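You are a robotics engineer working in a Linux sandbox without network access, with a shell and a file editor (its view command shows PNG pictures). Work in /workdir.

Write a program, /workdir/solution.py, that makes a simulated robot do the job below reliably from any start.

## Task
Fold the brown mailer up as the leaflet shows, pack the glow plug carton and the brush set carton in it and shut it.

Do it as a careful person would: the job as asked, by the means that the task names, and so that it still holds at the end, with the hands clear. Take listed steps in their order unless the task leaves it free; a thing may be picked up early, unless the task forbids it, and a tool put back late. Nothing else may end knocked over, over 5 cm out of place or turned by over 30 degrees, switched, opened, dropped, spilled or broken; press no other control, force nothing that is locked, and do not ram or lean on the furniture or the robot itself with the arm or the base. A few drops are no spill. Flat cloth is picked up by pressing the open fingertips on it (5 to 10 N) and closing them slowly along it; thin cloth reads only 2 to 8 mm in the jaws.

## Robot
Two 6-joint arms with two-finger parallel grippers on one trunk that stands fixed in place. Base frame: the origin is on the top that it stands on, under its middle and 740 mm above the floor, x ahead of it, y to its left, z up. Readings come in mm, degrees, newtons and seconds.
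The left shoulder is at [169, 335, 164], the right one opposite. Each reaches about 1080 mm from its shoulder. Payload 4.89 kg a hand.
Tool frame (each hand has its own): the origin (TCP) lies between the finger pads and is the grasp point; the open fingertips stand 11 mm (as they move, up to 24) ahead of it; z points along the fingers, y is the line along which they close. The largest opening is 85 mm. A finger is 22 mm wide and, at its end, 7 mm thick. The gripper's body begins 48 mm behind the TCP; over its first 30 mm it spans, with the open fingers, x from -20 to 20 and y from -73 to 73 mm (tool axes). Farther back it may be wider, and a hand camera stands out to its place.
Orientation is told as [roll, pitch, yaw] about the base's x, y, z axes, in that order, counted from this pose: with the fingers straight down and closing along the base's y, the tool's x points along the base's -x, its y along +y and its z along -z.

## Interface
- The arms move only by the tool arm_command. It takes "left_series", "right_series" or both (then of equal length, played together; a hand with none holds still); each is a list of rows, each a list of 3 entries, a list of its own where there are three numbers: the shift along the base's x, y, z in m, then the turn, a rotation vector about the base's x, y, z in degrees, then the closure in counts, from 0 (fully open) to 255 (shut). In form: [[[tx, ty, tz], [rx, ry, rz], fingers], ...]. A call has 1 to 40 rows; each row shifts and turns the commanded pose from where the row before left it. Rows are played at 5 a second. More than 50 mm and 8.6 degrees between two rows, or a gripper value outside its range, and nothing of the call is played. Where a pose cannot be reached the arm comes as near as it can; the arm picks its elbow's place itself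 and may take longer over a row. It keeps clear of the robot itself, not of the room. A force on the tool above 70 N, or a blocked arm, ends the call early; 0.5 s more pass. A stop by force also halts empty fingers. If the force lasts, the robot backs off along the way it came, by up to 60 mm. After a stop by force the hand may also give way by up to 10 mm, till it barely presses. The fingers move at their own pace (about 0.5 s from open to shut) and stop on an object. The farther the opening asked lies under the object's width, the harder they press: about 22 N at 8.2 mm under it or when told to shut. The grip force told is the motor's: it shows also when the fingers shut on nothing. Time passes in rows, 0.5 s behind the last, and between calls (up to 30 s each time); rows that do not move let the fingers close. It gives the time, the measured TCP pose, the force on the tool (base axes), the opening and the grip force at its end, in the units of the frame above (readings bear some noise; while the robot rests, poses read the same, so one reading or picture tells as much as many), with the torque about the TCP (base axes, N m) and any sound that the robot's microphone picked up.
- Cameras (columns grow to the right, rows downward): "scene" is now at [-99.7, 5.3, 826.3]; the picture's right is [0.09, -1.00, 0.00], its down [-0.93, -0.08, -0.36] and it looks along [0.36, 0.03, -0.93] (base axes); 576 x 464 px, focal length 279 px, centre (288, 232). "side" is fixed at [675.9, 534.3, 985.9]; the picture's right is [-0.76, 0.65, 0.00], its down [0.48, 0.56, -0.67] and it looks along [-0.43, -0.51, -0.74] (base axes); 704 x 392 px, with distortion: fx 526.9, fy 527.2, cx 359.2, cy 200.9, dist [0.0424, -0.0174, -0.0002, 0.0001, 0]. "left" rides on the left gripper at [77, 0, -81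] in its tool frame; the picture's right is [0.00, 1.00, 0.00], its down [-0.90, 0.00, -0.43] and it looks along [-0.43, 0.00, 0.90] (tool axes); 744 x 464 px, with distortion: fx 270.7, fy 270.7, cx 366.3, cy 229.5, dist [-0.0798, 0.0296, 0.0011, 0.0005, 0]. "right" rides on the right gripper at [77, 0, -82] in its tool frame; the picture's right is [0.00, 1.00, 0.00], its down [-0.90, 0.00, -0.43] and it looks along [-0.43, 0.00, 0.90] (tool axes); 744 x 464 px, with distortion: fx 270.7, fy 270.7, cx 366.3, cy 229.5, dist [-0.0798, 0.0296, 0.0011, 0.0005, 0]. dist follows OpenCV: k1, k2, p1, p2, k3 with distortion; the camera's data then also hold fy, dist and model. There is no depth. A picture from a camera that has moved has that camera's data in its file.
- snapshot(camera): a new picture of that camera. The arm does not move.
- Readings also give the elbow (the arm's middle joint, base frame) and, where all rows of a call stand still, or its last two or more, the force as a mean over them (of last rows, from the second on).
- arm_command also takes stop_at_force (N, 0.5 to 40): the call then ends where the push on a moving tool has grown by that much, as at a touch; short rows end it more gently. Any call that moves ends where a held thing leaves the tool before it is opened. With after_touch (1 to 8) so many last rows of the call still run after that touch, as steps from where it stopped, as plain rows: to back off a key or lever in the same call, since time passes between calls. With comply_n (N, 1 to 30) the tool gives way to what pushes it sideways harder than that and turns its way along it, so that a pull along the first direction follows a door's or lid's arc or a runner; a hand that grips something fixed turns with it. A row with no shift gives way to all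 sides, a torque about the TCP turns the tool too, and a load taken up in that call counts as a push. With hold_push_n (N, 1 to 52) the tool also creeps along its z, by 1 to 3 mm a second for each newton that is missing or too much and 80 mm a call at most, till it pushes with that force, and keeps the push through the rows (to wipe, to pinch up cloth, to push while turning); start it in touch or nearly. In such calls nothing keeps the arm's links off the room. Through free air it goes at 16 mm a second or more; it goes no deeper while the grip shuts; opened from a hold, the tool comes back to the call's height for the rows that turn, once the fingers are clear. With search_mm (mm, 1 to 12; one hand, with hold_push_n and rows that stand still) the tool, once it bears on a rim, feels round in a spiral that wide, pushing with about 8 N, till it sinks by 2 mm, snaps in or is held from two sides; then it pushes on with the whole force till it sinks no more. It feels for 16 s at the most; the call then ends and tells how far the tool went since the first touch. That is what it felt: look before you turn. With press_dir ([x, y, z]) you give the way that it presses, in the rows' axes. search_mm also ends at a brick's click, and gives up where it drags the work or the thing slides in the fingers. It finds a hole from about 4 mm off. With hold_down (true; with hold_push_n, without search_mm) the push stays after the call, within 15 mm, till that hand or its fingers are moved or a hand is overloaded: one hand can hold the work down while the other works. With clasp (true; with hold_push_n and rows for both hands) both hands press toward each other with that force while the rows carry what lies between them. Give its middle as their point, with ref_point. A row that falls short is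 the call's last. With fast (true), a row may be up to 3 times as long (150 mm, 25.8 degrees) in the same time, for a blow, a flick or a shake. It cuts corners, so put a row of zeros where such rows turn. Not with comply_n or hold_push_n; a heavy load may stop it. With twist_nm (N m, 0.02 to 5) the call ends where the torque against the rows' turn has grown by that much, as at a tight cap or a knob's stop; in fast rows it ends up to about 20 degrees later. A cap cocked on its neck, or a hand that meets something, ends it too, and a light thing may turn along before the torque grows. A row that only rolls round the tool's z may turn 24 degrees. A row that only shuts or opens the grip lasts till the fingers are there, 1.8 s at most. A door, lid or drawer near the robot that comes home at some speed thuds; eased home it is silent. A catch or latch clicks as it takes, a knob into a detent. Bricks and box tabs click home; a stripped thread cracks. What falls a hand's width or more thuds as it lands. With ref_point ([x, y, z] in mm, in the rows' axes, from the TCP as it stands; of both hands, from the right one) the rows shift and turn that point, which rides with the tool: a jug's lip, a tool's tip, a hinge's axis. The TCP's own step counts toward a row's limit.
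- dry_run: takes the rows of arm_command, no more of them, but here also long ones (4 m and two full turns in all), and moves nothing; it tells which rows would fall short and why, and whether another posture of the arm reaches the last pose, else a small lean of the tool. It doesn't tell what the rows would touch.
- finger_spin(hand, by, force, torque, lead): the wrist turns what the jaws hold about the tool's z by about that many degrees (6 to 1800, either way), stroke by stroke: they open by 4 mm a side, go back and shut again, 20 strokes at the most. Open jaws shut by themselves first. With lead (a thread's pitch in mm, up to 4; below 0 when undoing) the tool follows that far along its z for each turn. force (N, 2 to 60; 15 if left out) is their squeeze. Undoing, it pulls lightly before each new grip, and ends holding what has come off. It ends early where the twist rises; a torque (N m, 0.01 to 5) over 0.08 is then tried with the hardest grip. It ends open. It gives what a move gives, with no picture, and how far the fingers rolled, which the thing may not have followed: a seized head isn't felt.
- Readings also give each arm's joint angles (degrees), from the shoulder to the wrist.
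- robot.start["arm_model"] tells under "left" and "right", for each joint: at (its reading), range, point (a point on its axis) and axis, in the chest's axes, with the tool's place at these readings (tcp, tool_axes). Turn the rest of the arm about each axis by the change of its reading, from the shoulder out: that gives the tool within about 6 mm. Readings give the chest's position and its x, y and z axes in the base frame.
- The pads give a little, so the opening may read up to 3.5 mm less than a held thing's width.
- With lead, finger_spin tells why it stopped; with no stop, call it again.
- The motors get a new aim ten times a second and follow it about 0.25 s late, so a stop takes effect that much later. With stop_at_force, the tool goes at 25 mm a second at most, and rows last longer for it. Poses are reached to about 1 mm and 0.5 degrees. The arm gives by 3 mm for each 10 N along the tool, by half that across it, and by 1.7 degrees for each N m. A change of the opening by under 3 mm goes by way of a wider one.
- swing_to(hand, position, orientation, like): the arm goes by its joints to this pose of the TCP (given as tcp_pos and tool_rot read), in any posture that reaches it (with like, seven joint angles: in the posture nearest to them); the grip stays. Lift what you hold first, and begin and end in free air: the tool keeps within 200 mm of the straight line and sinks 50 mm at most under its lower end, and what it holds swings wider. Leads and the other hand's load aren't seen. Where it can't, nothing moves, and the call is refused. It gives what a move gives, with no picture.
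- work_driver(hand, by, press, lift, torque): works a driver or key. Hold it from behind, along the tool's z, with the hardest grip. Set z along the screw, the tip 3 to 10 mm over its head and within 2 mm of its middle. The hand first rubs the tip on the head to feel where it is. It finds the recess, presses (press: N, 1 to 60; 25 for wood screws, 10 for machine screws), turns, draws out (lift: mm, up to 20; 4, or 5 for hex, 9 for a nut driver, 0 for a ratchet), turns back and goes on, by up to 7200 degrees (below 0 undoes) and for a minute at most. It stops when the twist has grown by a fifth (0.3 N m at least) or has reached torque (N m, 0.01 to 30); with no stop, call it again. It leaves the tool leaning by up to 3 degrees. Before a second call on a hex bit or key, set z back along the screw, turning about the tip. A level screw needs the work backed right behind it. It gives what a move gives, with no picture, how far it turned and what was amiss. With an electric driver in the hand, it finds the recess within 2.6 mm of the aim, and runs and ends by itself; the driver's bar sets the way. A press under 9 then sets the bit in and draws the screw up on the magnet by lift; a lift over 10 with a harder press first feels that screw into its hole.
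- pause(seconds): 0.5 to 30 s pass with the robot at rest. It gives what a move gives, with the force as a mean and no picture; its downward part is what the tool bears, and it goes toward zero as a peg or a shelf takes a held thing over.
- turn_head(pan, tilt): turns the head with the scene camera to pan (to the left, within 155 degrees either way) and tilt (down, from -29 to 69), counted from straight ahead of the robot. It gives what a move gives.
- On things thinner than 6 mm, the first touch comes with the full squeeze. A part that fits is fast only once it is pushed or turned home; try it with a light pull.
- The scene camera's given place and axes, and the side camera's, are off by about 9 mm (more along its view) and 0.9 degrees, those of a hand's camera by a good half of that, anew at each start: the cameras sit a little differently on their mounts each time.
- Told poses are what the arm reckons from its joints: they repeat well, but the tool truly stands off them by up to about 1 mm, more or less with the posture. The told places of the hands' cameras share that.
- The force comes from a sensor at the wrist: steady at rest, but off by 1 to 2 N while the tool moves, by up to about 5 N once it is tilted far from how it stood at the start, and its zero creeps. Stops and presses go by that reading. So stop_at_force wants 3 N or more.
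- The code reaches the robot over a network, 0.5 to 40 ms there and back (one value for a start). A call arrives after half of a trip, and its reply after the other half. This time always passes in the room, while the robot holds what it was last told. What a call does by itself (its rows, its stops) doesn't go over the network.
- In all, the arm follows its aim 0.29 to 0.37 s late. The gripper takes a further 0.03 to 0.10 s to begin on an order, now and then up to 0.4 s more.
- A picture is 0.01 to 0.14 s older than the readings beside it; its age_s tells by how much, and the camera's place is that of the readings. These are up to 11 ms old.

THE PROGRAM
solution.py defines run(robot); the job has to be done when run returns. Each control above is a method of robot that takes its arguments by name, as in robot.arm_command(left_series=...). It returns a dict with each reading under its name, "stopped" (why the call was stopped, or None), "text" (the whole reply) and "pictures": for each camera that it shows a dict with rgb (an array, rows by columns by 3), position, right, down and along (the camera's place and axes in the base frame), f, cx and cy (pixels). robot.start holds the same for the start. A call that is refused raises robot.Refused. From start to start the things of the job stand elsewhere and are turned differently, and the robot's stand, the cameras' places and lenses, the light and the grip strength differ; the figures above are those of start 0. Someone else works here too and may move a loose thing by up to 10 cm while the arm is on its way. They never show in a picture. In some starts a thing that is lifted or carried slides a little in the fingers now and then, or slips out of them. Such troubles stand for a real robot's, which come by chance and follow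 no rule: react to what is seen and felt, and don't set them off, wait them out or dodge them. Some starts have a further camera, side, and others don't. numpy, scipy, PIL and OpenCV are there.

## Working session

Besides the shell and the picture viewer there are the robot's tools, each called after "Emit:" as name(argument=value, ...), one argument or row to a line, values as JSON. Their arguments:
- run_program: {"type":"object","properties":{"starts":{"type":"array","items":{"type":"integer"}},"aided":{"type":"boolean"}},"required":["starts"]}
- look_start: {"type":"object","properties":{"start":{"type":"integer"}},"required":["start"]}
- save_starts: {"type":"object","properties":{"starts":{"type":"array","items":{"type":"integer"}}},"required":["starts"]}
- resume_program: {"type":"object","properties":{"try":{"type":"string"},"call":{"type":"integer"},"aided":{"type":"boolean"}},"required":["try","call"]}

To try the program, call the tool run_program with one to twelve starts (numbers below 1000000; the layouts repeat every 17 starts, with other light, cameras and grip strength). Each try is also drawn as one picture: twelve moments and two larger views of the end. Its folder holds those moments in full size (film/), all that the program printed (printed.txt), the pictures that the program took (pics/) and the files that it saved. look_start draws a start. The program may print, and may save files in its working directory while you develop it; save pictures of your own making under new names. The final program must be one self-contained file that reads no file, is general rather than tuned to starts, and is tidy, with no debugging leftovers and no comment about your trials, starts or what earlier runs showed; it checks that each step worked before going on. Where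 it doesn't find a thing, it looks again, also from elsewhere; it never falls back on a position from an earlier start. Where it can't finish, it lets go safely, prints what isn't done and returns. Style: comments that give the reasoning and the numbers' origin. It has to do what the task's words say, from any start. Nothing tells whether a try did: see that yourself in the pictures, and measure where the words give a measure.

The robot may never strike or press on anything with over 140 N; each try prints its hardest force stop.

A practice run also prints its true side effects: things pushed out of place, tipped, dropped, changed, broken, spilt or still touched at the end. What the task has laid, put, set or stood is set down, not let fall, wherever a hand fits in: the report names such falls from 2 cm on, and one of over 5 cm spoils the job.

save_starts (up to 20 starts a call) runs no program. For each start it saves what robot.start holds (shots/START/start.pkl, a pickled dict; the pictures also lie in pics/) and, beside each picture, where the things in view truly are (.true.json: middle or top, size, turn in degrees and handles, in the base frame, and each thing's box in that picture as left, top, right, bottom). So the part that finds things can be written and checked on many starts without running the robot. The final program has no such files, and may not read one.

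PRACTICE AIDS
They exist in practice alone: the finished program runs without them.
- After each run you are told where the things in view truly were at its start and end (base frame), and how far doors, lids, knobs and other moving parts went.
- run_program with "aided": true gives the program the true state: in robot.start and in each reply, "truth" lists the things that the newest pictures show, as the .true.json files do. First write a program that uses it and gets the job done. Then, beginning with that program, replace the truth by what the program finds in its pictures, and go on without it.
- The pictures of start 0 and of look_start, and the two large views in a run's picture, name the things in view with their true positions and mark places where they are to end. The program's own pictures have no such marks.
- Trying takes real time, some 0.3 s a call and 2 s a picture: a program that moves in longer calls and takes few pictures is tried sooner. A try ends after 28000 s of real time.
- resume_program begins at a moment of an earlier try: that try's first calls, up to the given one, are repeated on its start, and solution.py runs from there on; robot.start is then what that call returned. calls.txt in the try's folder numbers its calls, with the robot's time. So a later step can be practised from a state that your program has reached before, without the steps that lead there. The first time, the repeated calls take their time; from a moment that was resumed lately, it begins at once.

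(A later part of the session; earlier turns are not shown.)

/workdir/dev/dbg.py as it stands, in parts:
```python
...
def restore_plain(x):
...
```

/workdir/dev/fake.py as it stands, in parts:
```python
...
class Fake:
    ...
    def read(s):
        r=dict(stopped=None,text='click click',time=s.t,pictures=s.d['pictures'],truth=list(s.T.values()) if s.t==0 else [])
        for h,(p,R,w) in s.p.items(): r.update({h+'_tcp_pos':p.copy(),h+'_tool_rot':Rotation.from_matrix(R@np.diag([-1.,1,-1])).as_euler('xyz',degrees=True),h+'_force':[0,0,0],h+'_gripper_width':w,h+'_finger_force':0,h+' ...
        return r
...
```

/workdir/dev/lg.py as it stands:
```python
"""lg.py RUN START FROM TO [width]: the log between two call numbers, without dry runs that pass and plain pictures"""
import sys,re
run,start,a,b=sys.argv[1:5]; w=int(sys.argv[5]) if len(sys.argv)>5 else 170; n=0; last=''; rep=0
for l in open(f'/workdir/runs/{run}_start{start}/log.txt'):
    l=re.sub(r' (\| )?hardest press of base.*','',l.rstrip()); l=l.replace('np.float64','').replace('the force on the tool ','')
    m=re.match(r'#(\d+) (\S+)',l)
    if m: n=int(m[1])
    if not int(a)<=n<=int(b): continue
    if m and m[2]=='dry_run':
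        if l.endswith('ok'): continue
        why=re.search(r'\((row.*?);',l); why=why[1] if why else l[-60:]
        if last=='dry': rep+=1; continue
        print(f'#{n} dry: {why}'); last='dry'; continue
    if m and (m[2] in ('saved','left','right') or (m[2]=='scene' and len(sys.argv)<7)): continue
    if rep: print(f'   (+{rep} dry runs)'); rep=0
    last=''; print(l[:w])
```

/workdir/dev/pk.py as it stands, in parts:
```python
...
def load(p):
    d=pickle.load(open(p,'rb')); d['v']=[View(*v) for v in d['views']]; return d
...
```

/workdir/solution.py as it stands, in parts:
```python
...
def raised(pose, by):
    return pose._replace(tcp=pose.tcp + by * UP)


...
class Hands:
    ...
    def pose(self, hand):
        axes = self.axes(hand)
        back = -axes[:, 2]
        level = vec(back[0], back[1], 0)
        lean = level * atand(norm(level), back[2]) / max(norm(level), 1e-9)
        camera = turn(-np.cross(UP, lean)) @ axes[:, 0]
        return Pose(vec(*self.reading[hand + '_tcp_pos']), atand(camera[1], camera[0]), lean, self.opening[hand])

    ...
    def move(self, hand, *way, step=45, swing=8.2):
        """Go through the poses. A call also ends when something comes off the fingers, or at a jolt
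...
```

```bash
cd /workdir; cat > /tmp/t1.py <<'E'
import sys,os; sys.path.insert(0,'/workdir/dev')
import dbg,gzip,pickle
from off import *
ns={}; exec(open('/workdir/solution.py').read(),ns)
d=pickle.load(gzip.open('/workdir/runs/085_start26/state_93.pkl','rb'))
ns2=dict(ns); 
for k in ('Pose','Carton','Frame','Planner','Room'): ns[k]=getattr(dbg,k)
p=ns['plain'](d); q=dbg.restore_plain(pickle.loads(pickle.dumps(p))); print(q.keys(),q['frame'].place,q['aim'],q['cartons'],q['planner'].room.inside.shape)
# back-off in move
from fake import Fake
r=Fake(9); H=dbg.Hands(r); old=r.arm_command; n=[0]
def ac(**k):
    n[0]+=1
    if n[0]==1: k={a:b[:4] for a,b in k.items()}
    o=old(**k); print({a:len(b) for a,b in k.items()},o['left_tcp_pos'])
    if n[0]==1: o['text']='out of reach measured one'
    return o
r.arm_command=ac
try: H.move('left',dbg.raised(H.pose('left'),-120),step=12)
except dbg.Trouble as e: print(e)
E
python3 /tmp/t1.py
```

```text
dict_keys(['frame', 'planner', 'trying', 'holder', 'folds', 'errors', 'cartons', 'packed', 'locked', 'wing_folds', 'aim', 'opening']) [ 129.9 -168.7   30.2] {'left': Pose(tcp=array([410., 320., 335.]), cam=np.float64(240.0), lean=array([25. , 43.3,  0. ]), w=0), 'right': Pose(tcp=array([ 410., -320.,  335.]), cam=np.float64(120.00000000000001), lean=array([ 25. , -43.3,   0. ]), w=0)} {Carton(name='brush set carton', colour='blue', size=(78, 48, 19)): array([ 272.4, -415.8,  -25.8]), Carton(name='glow plug carton', colour='yellow', size=(110, 52, 18)): array([ 360., -530.,  320.])} (270, 340)
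{'left_series': 4} [560.2 -13.7 268.5]
{'left_series': 3} [560.2 -13.7 304.5]
the left arm fell short
```

Emit:
run_program(
  starts=[102,117,118,105,114,111,108,115],
  aided=false,
)

```text
start 102: the program ran to its end; ended at 833 s after 418 calls; force stops 0; side effects: none; picture: runs/086_start102/film.png
truly, at the start (base frame, mm): brown mailer middle [277.0, 49.0, 2.0], turned 80.0 degrees; glow plug carton middle [171.0, -321.0, 9.0], turned -67.0 degrees; brown mailer inside top [273.0, 49.0, 3.0], turned 80.0 degrees; brush set carton middle [103.0, 297.0, 10.0], turned 42.0 degrees
truly, at the end (base frame, mm): brown mailer middle [277.0, -109.0, 2.0], turned -111.0 degrees; glow plug carton middle [275.0, -105.0, 12.0], turned -111.0 degrees; brown mailer inside top [281.0, -110.0, 3.0], turned -111.0 degrees; brush set carton middle [279.0, -107.0, 31.0], turned -110.0 degrees; brown mailer right wall top middle [247.0, -191.0, 67.0], turned to 88.1 degrees (shut 90.0, open 0.0); brown mailer right back ear middle [274.0, -201.0, 32.0], turned to 89.5 degrees (shut 90.0, open 0.0); brown mailer right lid wing middle [251.0, -184.0, 40.0], turned to 89.1 degrees (shut 90.0, open 0.0); brown mailer right outer wall middle [245.0, -194.0, 34.0], turned to 89.6 degrees (shut 90.0, open 0.0); brown mailer right inner wall middle [248.0, -187.0, 35.0], turned to 91.3 degrees (shut 90.0, open 0.0); brown mailer back wall middle [327.0, -127.0, 34.0], turned to 91.2 degrees (shut 90.0, open 0.0); brown mailer lid middle [278.0, -109.0, 64.0], turned to 91.3 degrees (shut 90.0, open 0.0); brown mailer left wall top middle [308.0, -27.0, 66.0], turned to 92.6 degrees (shut 90.0, open 0.0); brown mailer tuck flap middle [229.0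, -91.0, 33.0], turned to 88.3 degrees (shut 90.0, open 0.0); brown mailer left back ear middle [336.0, -37.0, 32.0], turned to 89.5 degrees (shut 90.0, open 0.0); brown mailer front wall middle [226.0, -90.0, 34.0], turned to 89.1 degrees (shut 90.0, open 0.0); brown mailer left lid wing middle [307.0, -34.0, 40.0], turned to 89.1 degrees (shut 90.0, open 0.0)
truly, parts that move: brown mailer left inner wall turns from 90 (shut) to 0 (open) degrees: 0 at the start, 0 to 107.2 on the way, 86.8 at the end; brown mailer left front ear turns from 90 (shut) to 0 (open) degrees: -0 at the start, -64.4 to 154.9 on the way, 89.5 at the end; brown mailer left wall top turns from 90 (shut) to 0 (open) degrees: 0 at the start, -0.4 to 99.2 on the way, 92.6 at the end; brown mailer left outer wall turns from 90 (shut) to 0 (open) degrees: -0 at the start, -2.7 to 90.4 on the way, 89.6 at the end; brown mailer right inner wall turns from 90 (shut) to 0 (open) degrees: 0 at the start, 0 to 110.5 on the way, 91.3 at the end; brown mailer right wall top turns from 90 (shut) to 0 (open) degrees: 0 at the start, 0 to 99.6 on the way, 88.1 at the end; brown mailer right front ear turns from 90 (shut) to 0 (open) degrees: -0 at the start, -64.4 to 151.7 on the way, 89.5 at the end; brown mailer right outer wall turns from 90 (shut) to 0 (open) degrees: -0 at the start, -0 to 90.3 on the way, 89.6 at the end
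#218 next_wall done 738s
#247 498s r5 tip[ 32.9 -87.8  24.6] F[-4.2  0.  31.8] w9.5 oF[ 1.8  2.2 23.2] el144 j7 -26 heard: click, click
#307 627s l3 tip[32.4 89.3 27.4] F[-4.  10.7 49.3] w9.5 oF[ 0.3 -2.7 22.6] el135 j7 29 heard: click, click
#323 next_side done 1156s
#418 shut_lid done 1489s
The mailer is folded, packed and shut.

start 117: the program ran to its end; ended at 969 s after 562 calls; force stops 1, the hardest at 70 N; side effects: none; picture: runs/086_start117/film.png
truly, at the start (base frame, mm): brown mailer middle [188.0, 6.0, 2.0], turned 113.0 degrees; glow plug carton middle [266.0, -332.0, 9.0], turned 114.0 degrees; brown mailer inside top [185.0, 5.0, 3.0], turned 113.0 degrees; brush set carton middle [73.0, 288.0, 10.0], turned -100.0 degrees
truly, at the end (base frame, mm): brown mailer middle [236.0, 71.0, 2.0], turned -50.0 degrees; glow plug carton middle [233.0, 70.0, 12.0], turned 130.0 degrees; brown mailer inside top [239.0, 74.0, 3.0], turned -50.0 degrees; brush set carton middle [237.0, 71.0, 31.0], turned 130.0 degrees; brown mailer back wall middle [277.0, 105.0, 34.0], turned to 91.2 degrees (shut 90.0, open 0.0); brown mailer left wall top middle [180.0, 138.0, 67.0], turned to 86.9 degrees (shut 90.0, open 0.0); brown mailer left back ear middle [202.0, 157.0, 32.0], turned to 89.5 degrees (shut 90.0, open 0.0); brown mailer lid middle [236.0, 71.0, 64.0], turned to 91.3 degrees (shut 90.0, open 0.0); brown mailer left lid wing middle [186.0, 133.0, 40.0], turned to 90.6 degrees (shut 90.0, open 0.0); brown mailer left inner wall middle [182.0, 135.0, 35.0], turned to 92.4 degrees (shut 90.0, open 0.0); brown mailer left outer wall middle [178.0, 141.0, 34.0], turned to 89.6 degrees (shut 90.0, open 0.0); brown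 mailer right wall top middle [293.0, 4.0, 67.0], turned to 86.3 degrees (shut 90.0, open 0.0); brown mailer right back ear middle [315.0, 23.0, 32.0], turned to 89.5 degrees (shut 90.0, open 0.0); brown mailer left front ear middle [156.0, 119.0, 33.0], turned to 89.5 degrees (shut 90.0, open 0.0); brown mailer right lid wing middle [288.0, 11.0, 40.0], turned to 89.4 degrees (shut 90.0, open 0.0)
truly, parts that move: brown mailer right front ear turns from 90 (shut) to 0 (open) degrees: -0 at the start, -57.8 to 152.2 on the way, 89.5 at the end; brown mailer left inner wall turns from 90 (shut) to 0 (open) degrees: 0 at the start, 0 to 110.1 on the way, 92.4 at the end; brown mailer left wall top turns from 90 (shut) to 0 (open) degrees: 0 at the start, 0 to 99.1 on the way, 86.9 at the end; brown mailer left outer wall turns from 90 (shut) to 0 (open) degrees: -0 at the start, -0 to 90.4 on the way, 89.6 at the end; brown mailer left front ear turns from 90 (shut) to 0 (open) degrees: -0 at the start, -57.8 to 155.3 on the way, 89.5 at the end; brown mailer front wall turns from 90 (shut) to 0 (open) degrees: 0 at the start, 0 to 154.8 on the way, 89.1 at the end; brown mailer right outer wall turns from 90 (shut) to 0 (open) degrees: -0 at the start, -2.1 to 90.4 on the way, 89.6 at the end; brown mailer back wall turns from 90 (shut) to 0 (open) degrees: -0 at the start, -0.1 to 160.3 on the way, 91.2 at the end
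#100 102s r15 tip[-114.8    0.8    6.2] F[0.3 0.3 3.4] w0.0 oF[-0.8  0.1  0.5] el131 j7 -36 stopped in row 6 (right hand): the force on the tool passed its limit at 70 N (the readings are from after t
Trying again: the right arm was stopped: stopped in row 6 (right hand): the force on the tool passed its limit at 70 N (the readings are from after the stop); the commanded pose is now the measured on
#303 next_wall done 739s
#332 505s r5 tip[ 32.8 -87.4  25. ] F[-3.1 -2.9 27.9] w9.6 oF[ 0.4  2.3 25.6] el138 j7 21 heard: click, click
#391 638s l5 tip[32.8 88.3 24.7] F[-2.4  6.2 28.5] w9.6 oF[ 1.6 -3.  22.7] el140 j7 8 heard: click, click
#463 next_side done 1359s
#562 shut_lid done 1637s
The mailer is folded, packed and shut.

start 118: the program ran to its end; ended at 868 s after 417 calls; force stops 0; side effects: none; picture: runs/086_start118/film.png
truly, at the start (base frame, mm): brown mailer middle [213.0, 68.0, 2.0], turned 114.0 degrees; glow plug carton middle [167.0, -331.0, 9.0], turned 106.0 degrees; brown mailer inside top [209.0, 66.0, 3.0], turned 114.0 degrees; brush set carton middle [291.0, 323.0, 10.0], turned -96.0 degrees; brown mailer left front ear middle [336.0, 1.0, 2.0], turned to -0.0 degrees (shut 90.0, open 0.0); brown mailer left inner wall middle [292.0, -110.0, 2.0], turned to 0.0 degrees (shut 90.0, open 0.0); brown mailer right front ear middle [245.0, 204.0, 2.0], turned to -0.0 degrees (shut 90.0, open 0.0); brown mailer left wall top middle [278.0, -78.0, 2.0], turned to 0.0 degrees (shut 90.0, open 0.0); brown mailer left outer wall middle [263.0, -45.0, 2.0], turned to -0.0 degrees (shut 90.0, open 0.0)
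truly, at the end (base frame, mm): brown mailer middle [237.0, -71.0, 2.0], turned -132.0 degrees; glow plug carton middle [236.0, -69.0, 12.0], turned 47.0 degrees; brown mailer inside top [240.0, -73.0, 3.0], turned -132.0 degrees; brush set carton middle [236.0, -71.0, 31.0], turned 49.0 degrees; brown mailer back wall middle [277.0, -106.0, 34.0], turned to 91.2 degrees (shut 90.0, open 0.0); brown mailer right wall top middle [179.0, -136.0, 67.0], turned to 83.8 degrees (shut 90.0, open 0.0); brown mailer right back ear middle [201.0, -156.0, 32.0], turned to 89.5 degrees (shut 90.0, open 0.0); brown mailer lid middle [237.0, -71.0, 64.0], turned to 91.3 degrees (shut 90.0, open 0.0); brown mailer right lid wing middle [185.0, -131.0, 40.0], turned to 89.1 degrees (shut 90.0, open 0.0); brown mailer right inner wall middle [181.0, -133.0, 35.0], turned to 95.5 degrees (shut 90.0, open 0.0); brown mailer right outer wall middle [176.0, -139.0, 34.0], turned to 89.6 degrees (shut 90.0, open 0.0); brown mailer left wall top middle [295.0, -5.0, 67.0], turned to 87.5 degrees (shut 90.0, open 0.0); brown mailer left back ear middle [317.0, -25.0, 32.0], turned to 89.5 degrees (shut 90.0, open 0.0); brown mailer left lid wing middle [291.0, -12.0, 40.0], turned to 90.4 degrees (shut 90.0, open 0.0); brown mailer right front ear middle [156.0, -116.0, 33.0], turned to 89.5 degrees (shut 90.0, open 0.0); brown mailer left inner wall middle [293.0, -8.0, 35.0], turned to 91.8 degrees (shut 90.0, open 0.0)
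truly, parts that move: brown mailer left front ear turns from 90 (shut) to 0 (open) degrees: -0 at the start, -56.2 to 151.6 on the way, 89.5 at the end; brown mailer left inner wall turns from 90 (shut) to 0 (open) degrees: 0 at the start, 0 to 110 on the way, 91.8 at the end; brown mailer right front ear turns from 90 (shut) to 0 (open) degrees: -0 at the start, -56.2 to 152.9 on the way, 89.5 at the end; brown mailer left wall top turns from 90 (shut) to 0 (open) degrees: 0 at the start, 0 to 98.5 on the way, 87.5 at the end; brown mailer left outer wall turns from 90 (shut) to 0 (open) degrees: -0 at the start, -0 to 90.3 on the way, 89.6 at the end; brown mailer front wall turns from 90 (shut) to 0 (open) degrees: 0 at the start, 0 to 154.4 on the way, 89.2 at the end; brown mailer right wall top turns from 90 (shut) to 0 (open) degrees: 0 at the start, -0.5 to 91.7 on the way, 83.8 at the end; brown mailer right outer wall turns from 90 (shut) to 0 (open) degrees: -0 at the start, -0 to 90.3 on the way, 89.6 at the end
#211 next_wall done 736s
#240 511s r5 tip[ 32.5 -88.   23.4] F[-0.7 -2.4 26.7] w9.5 oF[ 0.3  5.8 29.7] el137 j7 23 heard: click, click
#299 646s l5 tip[32.7 88.1 23.4] F[-3.1  3.8 25.7] w9.5 oF[ 0.5 -4.6 27.1] el142 j7 6 heard: click, click
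#316 next_side done 1139s
#417 shut_lid done 1465s
The mailer is folded, packed and shut.

start 105: the program ran to its end; ended at 1198 s after 555 calls; force stops 0; side effects: none; picture: runs/086_start105/film.png
truly, at the start (base frame, mm): brown mailer middle [35.0, -178.0, 2.0], turned -97.0 degrees; glow plug carton middle [168.0, 168.0, 9.0], turned 19.0 degrees; brown mailer inside top [39.0, -179.0, 3.0], turned -97.0 degrees; brush set carton middle [247.0, -380.0, 10.0], turned -92.0 degrees; leaflet middle [495.0, -60.0, 133.0], turned -76.0 degrees; brown mailer tuck flap middle [285.0, -210.0, 2.0], turned to -0.0 degrees (shut 90.0, open 0.0); brown mailer left lid wing middle [218.0, -97.0, 2.0], turned to 0.0 degrees (shut 90.0, open 0.0); pen pot middle [660.0, 250.0, 49.0], turned -90.0 degrees; brown mailer lid middle [205.0, -200.0, 2.0], turned to -0.0 degrees (shut 90.0, open 0.0); brown mailer left back ear middle [133.0, -78.0, 2.0], turned to 0.0 degrees (shut 90.0, open 0.0)
truly, at the end (base frame, mm): brown mailer middle [324.0, -164.0, 2.0], turned -60.0 degrees; glow plug carton middle [324.0, -166.0, 12.0], turned -60.0 degrees; brown mailer inside top [327.0, -162.0, 3.0], turned -60.0 degrees; brush set carton middle [288.0, -353.0, 10.0], turned -92.0 degrees; brown mailer right lid wing middle [421.0, -201.0, 124.0], turned to 86.9 degrees (shut 90.0, open 0.0); brown mailer tuck flap middle [407.0, -116.0, 182.0], turned to 62.5 degrees (shut 90.0, open 0.0); brown mailer right wall top middle [368.0, -240.0, 67.0], turned to 83.2 degrees (shut 90.0, open 0.0); brown mailer lid middle [398.0, -121.0, 112.0], turned to -24.1 degrees (shut 90.0, open 0.0); brown mailer right outer wall middle [370.0, -243.0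, 34.0], turned to 89.6 degrees (shut 90.0, open 0.0); brown mailer right inner wall middle [366.0, -237.0, 35.0], turned to 96.2 degrees (shut 90.0, open 0.0); brown mailer right back ear middle [397.0, -223.0, 35.0], turned to 89.4 degrees (shut 90.0, open 0.0); brown mailer right front ear middle [343.0, -255.0, 32.0], turned to 89.5 degrees (shut 90.0, open 0.0); brown mailer left lid wing middle [340.0, -62.0, 124.0], turned to 87.3 degrees (shut 90.0, open 0.0); brown mailer front wall middle [278.0, -191.0, 34.0], turned to 91.2 degrees (shut 90.0, open 0.0); brown mailer back wall middle [373.0, -135.0, 34.0], turned to 84.4 degrees (shut 90.0, open 0.0); leaflet middle [501.0, -58.0, 133.0], turned -75.0 degrees
truly, parts that move: brown mailer tuck flap turns from 90 (shut) to 0 (open) degrees: -0 at the start, -12.3 to 108.4 on the way, 62.5 at the end; brown mailer left lid wing turns from 90 (shut) to 0 (open) degrees: 0 at the start, 0 to 150.5 on the way, 87.3 at the end; brown mailer lid turns from 90 (shut) to 0 (open) degrees: -0 at the start, -53.7 to 6.1 on the way, -24.1 at the end; brown mailer left back ear turns from 90 (shut) to 0 (open) degrees: 0 at the start, -69.2 to 152.6 on the way, 89.4 at the end; brown mailer right lid wing turns from 90 (shut) to 0 (open) degrees: 0 at the start, 0 to 148.4 on the way, 86.9 at the end; brown mailer back wall turns from 90 (shut) to 0 (open) degrees: -0 at the start, -0 to 159.8 on the way, 84.4 at the end; brown mailer left wall top turns from 90 (shut) to 0 (open) degrees: 0 at the start, 0 to 98.1 on the way, 83.8 at the end; brown mailer left inner wall turns from 90 (shut) to 0 (open) degrees: 0 at the start, 0 to 110.3 on the way, 95.5 at the end
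#198 507s l16 tip[107.6   9.6 259.1] F[-0.3 -0.1 -0.6] w0.0 oF[-2.3 -2.3 28.8] el125 j7 -24 the left upper arm leant on something, up to 12 N
Trying again: the left arm finds no way to where it should go
#200 511s r6 tip[  -2.6 -205.2   85.6] F[-0.6  0.2 -1. ] w84.8 oF[-0.6  0.1 -0.1] el128 j7 -85 the left upper arm leant on something, up to 12 N
#227 next_wall done 1019s
#256 636s r5 tip[ 32.5 -88.9  24.5] F[-2.6 -3.8 30.3] w9.6 oF[ 0.6  5.2 31.6] el138 j7 22 heard: click, click
#326 808s l3 tip[32.6 86.  24.7] F[ 3.1 10.7 45.3] w9.6 oF[-3.2  0.3 26.6] el110 j7 97 heard: click, click
#342 next_side done 1559s
Trying again: the brush set carton could not be picked up
Trying again: the brush set carton could not be picked up
#555 LOST (359, np.float64(0.05022370913781289))
Stopped because the mailer cannot be made out. Not done: packing the cartons, shutting the lid.

start 114: the program ran to its end; ended at 1294 s after 633 calls; force stops 3, the hardest at 74 N; side effects: none; picture: runs/086_start114/film.png
truly, at the start (base frame, mm): brown mailer middle [168.0, 50.0, 2.0], turned -101.0 degrees; glow plug carton middle [295.0, 311.0, 9.0], turned -126.0 degrees; brown mailer inside top [172.0, 50.0, 3.0], turned -101.0 degrees; brush set carton middle [22.0, -226.0, 10.0], turned -38.0 degrees; pen pot middle [710.0, 500.0, 49.0], turned -90.0 degrees; leaflet middle [571.0, 148.0, 133.0], turned -87.0 degrees; brown mailer tuck flap middle [416.0, 2.0, 2.0], turned to -0.0 degrees (shut 90.0, open 0.0); brown mailer right lid wing middle [317.0, -84.0, 2.0], turned to 0.0 degrees (shut 90.0, open 0.0); brown mailer lid middle [337.0, 18.0, 2.0], turned to -0.0 degrees (shut 90.0, open 0.0); notebook middle [660.0, -320.0, 7.0], turned -102.0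 degrees; brown mailer left lid wing middle [356.0, 119.0, 2.0], turned to 0.0 degrees (shut 90.0, open 0.0)
truly, at the end (base frame, mm): brown mailer middle [263.0, 107.0, 2.0], turned -59.0 degrees; glow plug carton middle [360.0, -509.0, 9.0], turned 140.0 degrees; brown mailer inside top [266.0, 109.0, 3.0], turned -59.0 degrees; brush set carton middle [360.0, 511.0, 10.0], turned -140.0 degrees; brown mailer tuck flap middle [315.0, 138.0, 200.0], turned to 6.8 degrees (shut 90.0, open 0.0); brown mailer left lid wing middle [261.0, 226.0, 119.0], turned to 1.1 degrees (shut 90.0, open 0.0); brown mailer lid middle [314.0, 138.0, 119.0], turned to 0.1 degrees (shut 90.0, open 0.0); leaflet middle [571.0, 148.0, 133.0], turned -87.0 degrees; brown mailer right lid wing middle [367.0, 49.0, 119.0], turned to 0.1 degrees (shut 90.0, open 0.0); brown mailer left inner wall middle [199.0, 215.0, 66.0], turned to 65.0 degrees (shut 90.0, open 0.0); brown mailer left back ear middle [244.0, 201.0, 34.0], turned to 83.8 degrees (shut 90.0, open 0.0); brown mailer back wall middle [311.0, 135.0, 34.0], turned to 87.1 degrees (shut 90.0, open 0.0); brown mailer left wall top middle [188.0, 233.0, 40.0], turned to 36.2 degrees (shut 90.0, open 0.0); brown mailer left outer wall middle [203.0, 209.0, 19.0], turned to 33.2 degrees (shut 90.0, open 0.0); brown mailer left front ear middle [192.0, 167.0, 33.0], turned to 89.2 degrees (shut 90.0, open 0.0); notebook middle [660.0, -320.0, 7.0], turned -102.0 degrees
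truly, parts that move: brown mailer tuck flap turns from 90 (shut) to 0 (open) degrees: -0 at the start, -13.2 to 75.1 on the way, 6.8 at the end; brown mailer right lid wing turns from 90 (shut) to 0 (open) degrees: 0 at the start, 0 to 0.2 on the way, 0.1 at the end; brown mailer lid turns from 90 (shut) to 0 (open) degrees: -0 at the start, -2.2 to 6 on the way, 0.1 at the end; brown mailer left lid wing turns from 90 (shut) to 0 (open) degrees: 0 at the start, 0 to 1.5 on the way, 1.1 at the end; brown mailer left inner wall turns from 90 (shut) to 0 (open) degrees: 0 at the start, 0 to 116.6 on the way, 65 at the end; brown mailer left back ear turns from 90 (shut) to 0 (open) degrees: 0 at the start, -36.4 to 145.7 on the way, 83.8 at the end; brown mailer left wall top turns from 90 (shut) to 0 (open) degrees: 0 at the start, 0 to 67.3 on the way, 36.2 at the end; brown mailer left outer wall turns from 90 (shut) to 0 (open) degrees: -0 at the start, -0 to 90.3 on the way, 33.2 at the end
#200 400s l34 tip[17.3  8.4 35.4] F[ 1.4 -1.5  0.8] w0.0 oF[-1.3  1.   7.1] el134 j7 8 stopped in row 34 (right hand): the force on the tool passed its limit at 70 N (the readings are from after the s
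#213 next_wall done 716s
Trying again: the side wall did not click home
Trying again: the side wall did not click home
#358 746s r3 tip[19.7 90.4 39.2] F[ 0.5  5.  15.7] w75.6 oF[ 1.6 -0.1 -0.6] el124 j7 169 stopped in row 3 (right hand): the force on the tool passed its limit at 73 N (the readings are from after the 
Trying again: the right arm was stopped: stopped in row 3 (right hand): the force on the tool passed its limit at 73 N (the readings are from after the stop); the commanded pose is now the measured on
#398 839s l8 tip[-18.5 -76.3  67.6] F[-0.5  1.8 10.1] w35.3 oF[-0.  -1.  -0.6] el133 j7 161 stopped in row 5 (left hand): the force on the tool passed its limit at 74 N (the readings are from after th
Trying again: the left arm was stopped: stopped in row 5 (left hand): the force on the tool passed its limit at 74 N (the readings are from after the stop); the commanded pose is now the measured one
Trying again: the side wall did not click home
Trying again: the side wall did not click home
Trying again: the side wall did not click home
Trying again: the side wall did not click home
Trying again: the side wall did not click home
Trying again: the side wall did not click home
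Stopped because too many attempts failed. Not done: folding the sides, opening the lid, packing the cartons, shutting the lid.

start 111: the program ran to its end; ended at 918 s after 439 calls; force stops 0; side effects: none; picture: runs/086_start111/film.png
truly, at the start (base frame, mm): brown mailer middle [134.0, -173.0, 2.0], turned -60.0 degrees; glow plug carton middle [96.0, 190.0, 9.0], turned 65.0 degrees; brown mailer inside top [137.0, -171.0, 3.0], turned -60.0 degrees; brush set carton middle [271.0, -415.0, 10.0], turned 157.0 degrees; leaflet middle [521.0, -127.0, 133.0], turned -103.0 degrees; brown mailer tuck flap middle [353.0, -47.0, 2.0], turned to -0.0 degrees (shut 90.0, open 0.0); brown mailer lid middle [282.0, -88.0, 2.0], turned to -0.0 degrees (shut 90.0, open 0.0); brown mailer right lid wing middle [334.0, -177.0, 2.0], turned to 0.0 degrees (shut 90.0, open 0.0); brown mailer left lid wing middle [231.0, 2.0, 2.0], turned to 0.0 degrees (shut 90.0, open 0.0); brown mailer back wall middle [209.0, -130.0, 2.0], turned to -0.0 degrees (shut 90.0, open 0.0); brown mailer right back ear middle [263.0, -227.0, 2.0], turned to 0.0 degrees (shut 90.0, open 0.0); brown mailer left back ear middle [152.0, -34.0, 2.0], turned to 0.0 degrees (shut 90.0, open 0.0); brown mailer right outer wall middle [196.0, -280.0, 2.0], turned to -0.0 degrees (shut 90.0, open 0.0); pen pot middle [710.0, 300.0, 49.0], turned -90.0 degrees
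truly, at the end (base frame, mm): brown mailer middle [339.0, 181.0, 2.0], turned -109.0 degrees; glow plug carton middle [339.0, 180.0, 12.0], turned 71.0 degrees; brush set carton middle [341.0, 182.0, 31.0], turned -109.0 degrees; brown mailer left wall top middle [368.0, 264.0, 67.0], turned to 81.2 degrees (shut 90.0, open 0.0); brown mailer left lid wing middle [367.0, 256.0, 40.0], turned to 89.1 degrees (shut 90.0, open 0.0); brown mailer left outer wall middle [369.0, 267.0, 34.0], turned to 89.6 degrees (shut 90.0, open 0.0); brown mailer left inner wall middle [367.0, 261.0, 36.0], turned to 98.1 degrees (shut 90.0, open 0.0); brown mailer left back ear middle [396.0, 254.0, 32.0], turned to 89.5 degrees (shut 90.0, open 0.0); brown mailer lid middle [340.0, 181.0, 64.0], turned to 91.3 degrees (shut 90.0, open 0.0); brown mailer left front ear middle [339.0, 274.0, 33.0], turned to 89.5 degrees (shut 90.0, open 0.0); leaflet middle [521.0, -127.0, 133.0], turned -103.0 degrees; brown mailer back wall middle [390.0, 164.0, 34.0], turned to 91.2 degrees (shut 90.0, open 0.0); brown mailer front wall middle [288.0, 199.0, 34.0], turned to 89.1 degrees (shut 90.0, open 0.0); brown mailer tuck flap middle [291.0, 198.0, 33.0], turned to 88.3 degrees (shut 90.0, open 0.0); brown mailer right wall top middle [311.0, 98.0, 67.0], turned to 83.6 degrees (shut 90.0, open 0.0); brown mailer right lid wing middle [314.0, 105.0, 40.0], turned to 89.1 degrees (shut 90.0, open 0.0)
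truly, parts that move: brown mailer tuck flap turns from 90 (shut) to 0 (open) degrees: -0 at the start, -12.4 to 108.7 on the way, 88.3 at the end; brown mailer lid turns from 90 (shut) to 0 (open) degrees: -0 at the start, -54.3 to 91.4 on the way, 91.3 at the end; brown mailer right lid wing turns from 90 (shut) to 0 (open) degrees: 0 at the start, 0 to 150.8 on the way, 89.1 at the end; brown mailer left lid wing turns from 90 (shut) to 0 (open) degrees: 0 at the start, 0 to 144 on the way, 89.1 at the end; brown mailer back wall turns from 90 (shut) to 0 (open) degrees: -0 at the start, -0 to 160.1 on the way, 91.2 at the end; brown mailer right back ear turns from 90 (shut) to 0 (open) degrees: 0 at the start, -70.3 to 149.9 on the way, 89.5 at the end; brown mailer left back ear turns from 90 (shut) to 0 (open) degrees: 0 at the start, -70.3 to 147.7 on the way, 89.5 at the end; brown mailer right outer wall turns from 90 (shut) to 0 (open) degrees: -0 at the start, -0.4 to 90.4 on the way, 89.6 at the end
#222 next_wall done 753s
#264 539s l5 tip[32.9 87.2 24.1] F[-3.1  5.1 28. ] w9.6 oF[-2.3 -0.8 23.8] el130 j7 42 heard: click, click
#323 690s r5 tip[ 32.2 -87.4  25.5] F[ -0.5 -11.4  33.2] w9.6 oF[-1.3 -1.  22.9] el110 j7 82 heard: click, click
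#340 next_side done 1263s
#439 shut_lid done 1577s
The mailer is folded, packed and shut.

start 108: the program ran to its end; ended at 837 s after 426 calls; force stops 0; side effects: none; picture: runs/086_start108/film.png
truly, at the start (base frame, mm): brown mailer middle [236.0, 11.0, 2.0], turned 74.0 degrees; glow plug carton middle [267.0, -333.0, 9.0], turned -135.0 degrees; brown mailer inside top [232.0, 12.0, 3.0], turned 74.0 degrees; brush set carton middle [226.0, 299.0, 10.0], turned -132.0 degrees; brown mailer right front ear middle [348.0, 95.0, 2.0], turned to -0.0 degrees (shut 90.0, open 0.0); brown mailer right inner wall middle [289.0, 198.0, 2.0], turned to 0.0 degrees (shut 90.0, open 0.0); brown mailer right wall top middle [279.0, 164.0, 2.0], turned to 0.0 degrees (shut 90.0, open 0.0); brown mailer right outer wall middle [269.0, 130.0, 2.0], turned to -0.0 degrees (shut 90.0, open 0.0); brown mailer left front ear middle [287.0, -119.0, 2.0], turned to -0.0 degrees (shut 90.0, open 0.0)
truly, at the end (base frame, mm): brown mailer middle [287.0, 66.0, 2.0], turned -58.0 degrees; glow plug carton middle [285.0, 67.0, 12.0], turned -58.0 degrees; brown mailer inside top [290.0, 68.0, 3.0], turned -58.0 degrees; brush set carton middle [286.0, 67.0, 31.0], turned 122.0 degrees; brown mailer left wall top middle [240.0, 141.0, 67.0], turned to 84.3 degrees (shut 90.0, open 0.0); brown mailer left back ear middle [265.0, 156.0, 32.0], turned to 89.5 degrees (shut 90.0, open 0.0); brown mailer back wall middle [332.0, 94.0, 34.0], turned to 91.2 degrees (shut 90.0, open 0.0); brown mailer left lid wing middle [246.0, 135.0, 40.0], turned to 89.1 degrees (shut 90.0, open 0.0); brown mailer left outer wall middle [239.0, 144.0, 34.0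], turned to 89.6 degrees (shut 90.0, open 0.0); brown mailer left inner wall middle [242.0, 138.0, 35.0], turned to 95.1 degrees (shut 90.0, open 0.0); brown mailer lid middle [287.0, 67.0, 64.0], turned to 91.3 degrees (shut 90.0, open 0.0); brown mailer left front ear middle [214.0, 125.0, 33.0], turned to 89.5 degrees (shut 90.0, open 0.0); brown mailer right wall top middle [333.0, -8.0, 67.0], turned to 86.4 degrees (shut 90.0, open 0.0); brown mailer right front ear middle [307.0, -24.0, 33.0], turned to 89.5 degrees (shut 90.0, open 0.0); brown mailer right back ear middle [358.0, 7.0, 32.0], turned to 89.5 degrees (shut 90.0, open 0.0); brown mailer right outer wall middle [335.0, -11.0, 34.0], turned to 89.6 degrees (shut 90.0, open 0.0)
truly, parts that move: brown mailer right front ear turns from 90 (shut) to 0 (open) degrees: -0 at the start, -57.2 to 152.6 on the way, 89.5 at the end; brown mailer right inner wall turns from 90 (shut) to 0 (open) degrees: 0 at the start, 0 to 110 on the way, 93 at the end; brown mailer right wall top turns from 90 (shut) to 0 (open) degrees: 0 at the start, -0.8 to 99.5 on the way, 86.4 at the end; brown mailer right outer wall turns from 90 (shut) to 0 (open) degrees: -0 at the start, -1.3 to 90.3 on the way, 89.6 at the end; brown mailer left front ear turns from 90 (shut) to 0 (open) degrees: -0 at the start, -57.2 to 152.6 on the way, 89.5 at the end; brown mailer left inner wall turns from 90 (shut) to 0 (open) degrees: 0 at the start, 0 to 110.1 on the way, 95.1 at the end; brown mailer left wall top turns from 90 (shut) to 0 (open) degrees: 0 at the start, 0 to 91.1 on the way, 84.3 at the end; brown mailer left outer wall turns from 90 (shut) to 0 (open) degrees: -0 at the start, -0 to 90.3 on the way, 89.6 at the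 end
#200 next_wall done 649s
#257 502s l5 tip[33.3 88.7 25.9] F[-2.1  4.8 29.7] w9.7 oF[ 2.2 -5.1 29.3] el141 j7 -5 heard: click, click
#316 636s r5 tip[ 33.1 -88.5  25.9] F[-1.7 -4.7 32.2] w9.7 oF[ 1.   4.3 27.3] el140 j7 11 heard: click, click
#333 next_side done 1123s
#426 shut_lid done 1427s
The mailer is folded, packed and shut.

start 115: the program ran to its end; ended at 818 s after 402 calls; force stops 0; side effects: none; picture: runs/086_start115/film.png
truly, at the start (base frame, mm): brown mailer middle [214.0, -26.0, 2.0], turned 105.0 degrees; glow plug carton middle [112.0, -272.0, 9.0], turned 48.0 degrees; brown mailer inside top [210.0, -27.0, 3.0], turned 105.0 degrees; brush set carton middle [166.0, 279.0, 10.0], turned 174.0 degrees; brown mailer right front ear middle [267.0, 104.0, 2.0], turned to -0.0 degrees (shut 90.0, open 0.0)
truly, at the end (base frame, mm): brown mailer middle [326.0, -90.0, 2.0], turned -101.0 degrees; glow plug carton middle [324.0, -88.0, 12.0], turned 79.0 degrees; brown mailer inside top [330.0, -91.0, 3.0], turned -101.0 degrees; brush set carton middle [326.0, -91.0, 31.0], turned -101.0 degrees; brown mailer right wall top middle [310.0, -176.0, 67.0], turned to 88.1 degrees (shut 90.0, open 0.0); brown mailer right lid wing middle [313.0, -169.0, 40.0], turned to 89.1 degrees (shut 90.0, open 0.0); brown mailer right outer wall middle [310.0, -180.0, 34.0], turned to 89.6 degrees (shut 90.0, open 0.0); brown mailer right inner wall middle [311.0, -172.0, 35.0], turned to 91.3 degrees (shut 90.0, open 0.0); brown mailer right front ear middle [280.0, -171.0, 33.0], turned to 89.5 degrees (shut 90.0, open 0.0); brown mailer lid middle [327.0, -90.0, 64.0], turned to 91.3 degrees (shut 90.0, open 0.0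); brown mailer back wall middle [379.0, -100.0, 34.0], turned to 91.2 degrees (shut 90.0, open 0.0); brown mailer tuck flap middle [276.0, -81.0, 33.0], turned to 88.3 degrees (shut 90.0, open 0.0); brown mailer front wall middle [273.0, -80.0, 34.0], turned to 89.1 degrees (shut 90.0, open 0.0); brown mailer left wall top middle [343.0, -4.0, 67.0], turned to 85.3 degrees (shut 90.0, open 0.0); brown mailer left lid wing middle [342.0, -12.0, 40.0], turned to 89.1 degrees (shut 90.0, open 0.0); brown mailer left back ear middle [372.0, -9.0, 32.0], turned to 89.5 degrees (shut 90.0, open 0.0)
truly, parts that move: brown mailer right front ear turns from 90 (shut) to 0 (open) degrees: -0 at the start, -66.8 to 151.1 on the way, 89.5 at the end; brown mailer left inner wall turns from 90 (shut) to 0 (open) degrees: 0 at the start, 0 to 109.4 on the way, 94.1 at the end; brown mailer left wall top turns from 90 (shut) to 0 (open) degrees: 0 at the start, 0 to 99.4 on the way, 85.3 at the end; brown mailer left front ear turns from 90 (shut) to 0 (open) degrees: -0 at the start, -66.8 to 154.4 on the way, 89.5 at the end; brown mailer left outer wall turns from 90 (shut) to 0 (open) degrees: -0 at the start, -0.1 to 90.4 on the way, 89.6 at the end; brown mailer left back ear turns from 90 (shut) to 0 (open) degrees: 0 at the start, -70.3 to 152.1 on the way, 89.5 at the end; brown mailer right inner wall turns from 90 (shut) to 0 (open) degrees: 0 at the start, 0 to 109.8 on the way, 91.3 at the end; brown mailer front wall turns from 90 (shut) to 0 (open) degrees: 0 at the start, 0 to 157.6 on the way, 89.1 at the end
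#189 next_wall done 649s
#231 488s r5 tip[ 32.7 -87.6  26.1] F[-3.9  1.3 33. ] w9.6 oF[ 2.1  3.2 24.3] el146 j7 -14 heard: click, click
#290 616s l5 tip[32.9 87.9 26.5] F[-2.   4.4 35.1] w9.6 oF[-2.2 -1.9 30.3] el134 j7 34 heard: click, click
#307 next_side done 1069s
#402 shut_lid done 1353s
The mailer is folded, packed and shut.
```

```bash
cd /workdir; python3 dev/lg.py 086 114 170 300 230 | grep -v "^#[0-9]* dry\|dry runs" | head -120
```

```text
#171 337s l9 tip[-54.3  25.6  25.2] F[-0.1  0.4  0.1] w2.9 oF[0.1 0.6 0.8] el101 j7 135
#172 342s l23 tip[164.3 -73.1  25.7] F[-0.   0.2 -0.1] w2.9 oF[0.3 0.5 0.9] el131 j7 19
#173 343s l1 tip[164.2 -72.9  25.8] F[-0.   0.4 -0.1] w2.9 oF[0.1 0.6 1. ] el131 j7 19
#174 345s l5 tip[164.4 -72.9  95.4] F[ 0.1  0.4 -0.7] w29.9 oF[0.4 0.7 1. ] el126 j7 19
#176 349s l19 tip[ -64.6 -390.   320.3] F[0.4 0.5 0.5] w0.0 oF[0.2 0.9 0.8] el99 j7 24
#179 look front=90 tuck=40 fe+=-31 fe-=-32 at[215.  20.  50.] err[0. 0.] 0.0
back_needs Way(margin=(25.0), hand='left', s=1, option=(-205, 90)) [215.5  20.   50.1]
#181 359s r31 tip[   0.3 -205.6  103.2] F[-0.4  0.   0.2] w71.6 oF[-0.4 -0.2  0.1] el126 j7 -113
#184 363s r5 tip[   0.4 -205.1   19.2] F[-0.3 -0.1 -0.1] w71.6 oF[ 0.1 -0.2  0.4] el131 j7 -113
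#185 364s r5 tip[   1.  -205.5    3.5] F[-0.9 -0.3  5.8] w72.0 oF[-0.6 -0.2  0.2] el132 j7 -113
#186 366s r6 tip[   1.2 -205.4    3.3] F[-1.4  3.7 12. ] w73.4 oF[0.  0.  0.4] el132 j7 -113
#187 368s r6 tip[   1.7 -205.5    3. ] F[-2.   0.  19.7] w75.2 oF[-0.3 -0.1  0.1] el132 j7 -113
#188 370s r6 tip[   0.9 -205.6    2.9] F[-2.3  3.4 27.2] w77.8 oF[-0.4 -0.   0.2] el132 j7 -113
#189 371s r5 tip[   1.  -205.6    2.8] F[-2.9 -1.1 29.8] w78.5 oF[-0.  -0.3 -0.1] el132 j7 -113
#191 376s l18 tip[278.9  -0.1  79.7] F[-0.4 -0.   0.5] w45.4 oF[-3.2 -1.1 29.5] el128 j7 -50
#192 379s l9 tip[236.9  -0.6  22.7] F[3.2 0.5 2.3] w2.9 oF[-1.8 -0.3 27.6] el135 j7 -45
#193 383s l17 tip[-24.3  -0.6 179.9] F[ 2.2 -0.3 -0.7] w3.2 oF[-1.8  0.2 27.6] el112 j7 23
#194 pause {'seconds': 3}
#195 388s l6 tip[128.2  -0.3 180. ] F[-0.8  0.5 -1.4] w3.2 oF[-1.7  0.6 27.3] el124 j7 -8
#196 390s l5 tip[127.4  -0.2 250.9] F[-0.2 -0.3 -0.5] w29.9 oF[-1.8  0.1 27.5] el115 j7 -8
#198 392s l6 tip[261.8   9.6 249.7] F[-0.4 -0.5 -0.5] w0.0 oF[-1.7  0.3 27.6] el117 j7 -30
#199 393s l3 tip[262.3   9.4 129.4] F[ 0.2 -0.4 -0.1] w0.0 oF[-1.8 -0.1 27.2] el132 j7 -30
#200 400s l34 tip[17.3  8.4 35.4] F[ 1.4 -1.5  0.8] w0.0 oF[-1.3  1.   7.1] el134 j7 8 stopped in row 34 (right hand): passed its limit at 70 N (the readings are from after the stop)
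#201 402s r1 tip[   0.9 -205.     0.8] F[-0.5 -2.2 30.3] w80.3 oF[ 1.9  0.3 -0.2] el133 j7 -113
#202 403s l2 tip[ 6.4  7.8 27.1] F[ 8.7  4.6 37.3] w0.0 oF[ 0.1 -1.4 28.9] el134 j7 10
#203 pause {'seconds': 6}
#204 413s l16 tip[107.   10.2 259.7] F[ 0.1 -0.2  0.1] w0.0 oF[-0.  -0.9 29. ] el115 j7 -5
#206 417s l16 tip[337.1  39.  319.8] F[-0.7 -0.4  0.4] w0.0 oF[ 0.  -1.3 29. ] el99 j7 24
#207 418s r3 tip[  -1.  -204.    24.6] F[-0.7 -0.1  0. ] w70.9 oF[-0.3 -0.4  0.4] el131 j7 -113 stopped in row 3 (right hand): the held thing left the tool
#208 419s r3 tip[  -0.5 -204.4   97.8] F[-0.2 -0.1 -0.5] w72.0 oF[-0.3 -0.1  0.2] el126 j7 -113
#210 426s r31 tip[-128.7 -350.8  319.4] F[-0.4 -0.2  1. ] w0.0 oF[-0.2  0.1  0.2] el99 j7 24
#213 look front=83 back=88 tuck=8 fe+=-30 be+=-15 fe-=-30 be-=-14 at[204.   6.  55.] err[0. 0.] 0.0
#213 next_wall done 716s
slide Way(margin=(6.240443303508378), hand='right', s=1, option=(26,)) [[204.0, 6.0, 55.0], [234.0, 108.0, 30.0]]
#215 436s r14 tip[-65.8  26.9  90.1] F[ 0.  -0.2  0.5] w38.2 oF[-0.3  0.3  0.4] el137 j7 93
#218 441s r9 tip[-57.   26.8  25.3] F[-0.   0.2  0.6] w2.9 oF[-0.2 -0.4  0.2] el141 j7 93
#219 443s r7 tip[60.  82.8 25.9] F[-0.5 -0.1  0.1] w2.9 oF[-0.5 -0.6 -0.1] el120 j7 125
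#220 444s r1 tip[59.7 82.7 25.1] F[-0.9 -0.5  0.3] w2.9 oF[-0.1 -0.4  0.5] el120 j7 125
#221 446s r5 tip[52.  85.5 95.4] F[-0.5 -0.2 -0.4] w29.9 oF[-0.4 -0.3  0.3] el116 j7 126
#223 449s r16 tip[-140.8 -339.2  319.9] F[-0.7  0.5  1. ] w0.0 oF[-0.1 -0.2  0.3] el99 j7 24
#226 look front=83 back=87 tuck=8 fe+=-31 be+=-14 fe-=-31 be-=-14 at[234. 106.  30.] err[0. 0.] 0.0
side_needs Way(margin=(23.699616060609827), hand='right', s=-1, option=()) [233.5 106.4  29.5]
#228 457s l20 tip[-89.7  50.7 131.6] F[ 0.2 -0.2  0.1] w32.0 oF[-1.1 -0.3  0.8] el137 j7 -8
#231 461s l7 tip[-53.5  50.9   8.9] F[ 0.  -0.1  0. ] w32.0 oF[-0.5 -0.2  0.8] el150 j7 -15
#232 462s l1 tip[-53.5  50.9   8. ] F[-0.2  0.   0. ] w2.9 oF[-0.6 -0.5  0.8] el150 j7 -15
#233 463s l4 tip[-53.5  50.8   7.8] F[-1.3  7.8 28.2] w2.9 oF[-0.5 -0.3  1.1] el150 j7 -15
#235 467s r18 tip[  93.2 -173.6   68.5] F[-0.7 -0.4  1.3] w0.0 oF[-1.7  6.4 26.7] el120 j7 -29
#236 468s r2 tip[  93.1 -116.1   29. ] F[-0.8 -1.2  1.2] w0.0 oF[-1.9  6.7 28.1] el122 j7 -19
#237 472s r16 tip[ 23.5 -55.7  27.7] F[-0.7 -0.8  1.2] w0.0 oF[-2.4  5.4 25.5] el142 j7 10
#238 pause {'seconds': 6}
#239 481s r7 tip[  -0.4 -156.5   76.8] F[-0.4  0.  -0.1] w0.0 oF[-1.4  4.5 23.9] el148 j7 -14
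#241 484s r12 tip[-110.6 -134.8   89.6] F[-0.9 -0.1  0.8] w0.0 oF[-2.   4.7 25.9] el149 j7 -0
#242 485s r2 tip[-100.8 -105.6   27.1] F[-0.8 -0.1  0.9] w0.0 oF[-1.9  2.8 22.1] el151 j7 6
#243 489s r17 tip[-23.1 -58.1  27.3] F[-0.1 -1.1  0.6] w0.0 oF[-1.5  4.1 24.2] el138 j7 13
#244 pause {'seconds': 6}
#245 497s r7 tip[ -30.3 -140.    89.3] F[-0.7  0.3 -0.2] w0.0 oF[-1.   1.9 21.5] el140 j7 -1
#246 499s l7 tip[-53.   51.8  14.2] F[-0.4 -0.5  0.2] w2.9 oF[-0.7 -0.1  0. ] el156 j7 -17
#248 502s r11 tip[ -19.6 -252.6  108.8] F[-0.2  0.4  0.9] w0.0 oF[-0.3 -0.5  0. ] el136 j7 -17
#249 504s r7 tip[ -19.1 -226.7   10.8] F[-0.4 -3.2  0.5] w0.0 oF[-0.6  2.4 -0.3] el143 j7 -12
#250 506s l7 tip[-53.   50.2   5.4] F[-1.6  6.9 28.6] w2.9 oF[-1.  -1.5  0.5] el150 j7 -15
#251 509s r11 tip[ -18.7 -116.9   94.9] F[-0.5 -1.3  0.8] w29.9 oF[-1.5  5.8 27.2] el134 j7 6
#252 511s r10 tip[-19.4 -85.   52. ] F[0.6 1.2 3.6] w30.2 oF[-1.7  5.8 27.2] el129 j7 18
#253 514s r8 tip[ 31.1 -79.9  27. ] F[-0.5  1.6  0.9] w34.6 oF[-0.9  4.2 25.6] el136 j7 22
#254 517s r9 tip[ 32.3 -87.7  30.1] F[-0.4  0.8 -7.6] w9.4 oF[-3.4  3.4 26. ] el137 j7 21
#255 518s r5 tip[ 33.6 -87.9  25.4] F[ 0.3 -2.5 26.6] w9.4 oF[ 1.   4.7 27.5] el138 j7 21
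#256 519s r3 tip[ 34.  -87.8  20.6] F[ 0.6 -2.4 27.8] w9.7 oF[ 1.5  2.  22.1] el138 j7 21
#257 520s r3 tip[ 33.7 -87.7  18.9] F[-1.4 -3.8 42.4] w9.4 oF[ 0.5  4.8 27.1] el138 j7 21
clicks 0
#258 523s r7 tip[-12.4 -87.7 101. ] F[-0.5  0.1  0. ] w30.2 oF[ 0.   1.3 22.2] el122 j7 20
Trying again: the side wall did not click home
#260 525s r6 tip[-21.5 -87.8 190.9] F[-0.1  0.  -0.5] w42.5 oF[-0.7  2.2 24.5] el115 j7 21
#262 527s l6 tip[-53.5  51.5  87.3] F[ 0.2 -0.  -0.2] w29.9 oF[-0.3  0.1 -0.2] el143 j7 -15
#264 531s r16 tip[ -57.2 -439.3  320.4] F[-0.6  0.3  0.5] w0.0 oF[-0.2 -0.1 -0.7] el99 j7 24
#266 536s l21 tip[244.   89.4 320.6] F[-0.5 -0.2 -0.2] w0.0 oF[-0.9 -0.3  0.6] el99 j7 24
#269 look front=90 back=81 tuck=8 fe+=-31 be+=-14 fe-=90 be-=90 o-=50 t-=57 i-=43 at[235. 107.  29.] err[0. 0.] 0.0
slide Way(margin=(25.0), hand='left', s=1, option=(26,)) [[235.0, 107.0, 29.0], [270.0, -108.0, -20.0]]
#271 548s l21 tip[-54.1  25.4  91.2] F[ 0.1 -0.5 -0.2] w38.2 oF[-0.3 -0.6  0.9] el139 j7 -14
#274 553s l9 tip[-53.8  25.6  25.7] F[ 0.3 -0.3 -0.2] w2.9 oF[-0.5 -0.6  0.8] el145 j7 -14
#275 556s l13 tip[ -90.4 -146.1   26.8] F[ 0.   0.1 -0.2] w2.9 oF[-0.6 -0.5  0.8] el119 j7 -54
#276 557s l1 tip[ -90.3 -146.1   25.9] F[0.1 0.3 0.1] w2.9 oF[-0.8 -0.2  0.9] el119 j7 -54
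#277 559s l5 tip[ -90.5 -145.8   96.8] F[ 0.2 -0.4 -0.7] w29.9 oF[-0.6 -0.   0.8] el114 j7 -54
#279 565s l27 tip[242.4  89.3 318.7] F[-0.4 -0.8  0.1] w0.0 oF[-0.6 -0.4  1. ] el99 j7 24
#282 look front=90 back=79 tuck=7 fe+=-31 be+=-12 fe-=90 be-=90 o-=50 t-=45 i-=52 at[ 268. -108.  -20.] err[0. 0.] 0.0
side_needs Way(margin=(25.0), hand='left', s=1, option=()) [ 268.5 -107.7  -20.3]
#284 572s r21 tip[-89.9 -51.1 129.5] F[-0.2 -0.6  0.2] w32.0 oF[ 0.1 -0.2  0. ] el138 j7 -25
#287 576s r7 tip[-53.9 -50.7   7.4] F[-0.1 -0.4  0.7] w32.0 oF[-0.  -0.2  0. ] el150 j7 -31
#288 577s r1 tip[-53.9 -50.6   6.6] F[ 0.  -0.3  0.3] w2.9 oF[-0.3 -0.6  0.1] el150 j7 -31
#289 579s r4 tip[-53.9 -50.5   6. ] F[-3.8 -7.  29.1] w2.9 oF[-0.2 -0.6  0.3] el150 j7 -31
#291 583s l18 tip[ 92.  176.2  68.8] F[-0.2 -0.2  0.5] w0.0 oF[-3.4 -6.  27.5] el127 j7 -22
#292 584s l2 tip[ 91.6 118.7  28.1] F[ 0.1 -0.7  1.1] w0.0 oF[-3.  -5.5 27.5] el128 j7 -10
#293 588s l16 tip[24.9 57.3 27.7] F[-1.   0.5  1.1] w0.0 oF[-2.7 -5.1 27.6] el142 j7 20
#294 pause {'seconds': 6}
#295 596s l7 tip[  0.3 158.   76.6] F[-0.3 -1.1  0. ] w0.0 oF[-1.3 -4.2 26.6] el152 j7 -2
#297 599s l12 tip[-110.7  133.9   90.3] F[-0.  -0.8  0.2] w0.0 oF[-1.9 -3.9 26.3] el150 j7 13
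#298 600s l2 tip[-101.2  104.5   26.8] F[-0.3 -0.7  0.1] w0.0 oF[-2.1 -2.4 25.9] el151 j7 19
#299 604s l17 tip[-22.9  57.9  27.4] F[ 0.7 -0.5 -0.1] w0.0 oF[-1.8 -2.6 26. ] el137 j7 22
#300 pause {'seconds': 6}
```

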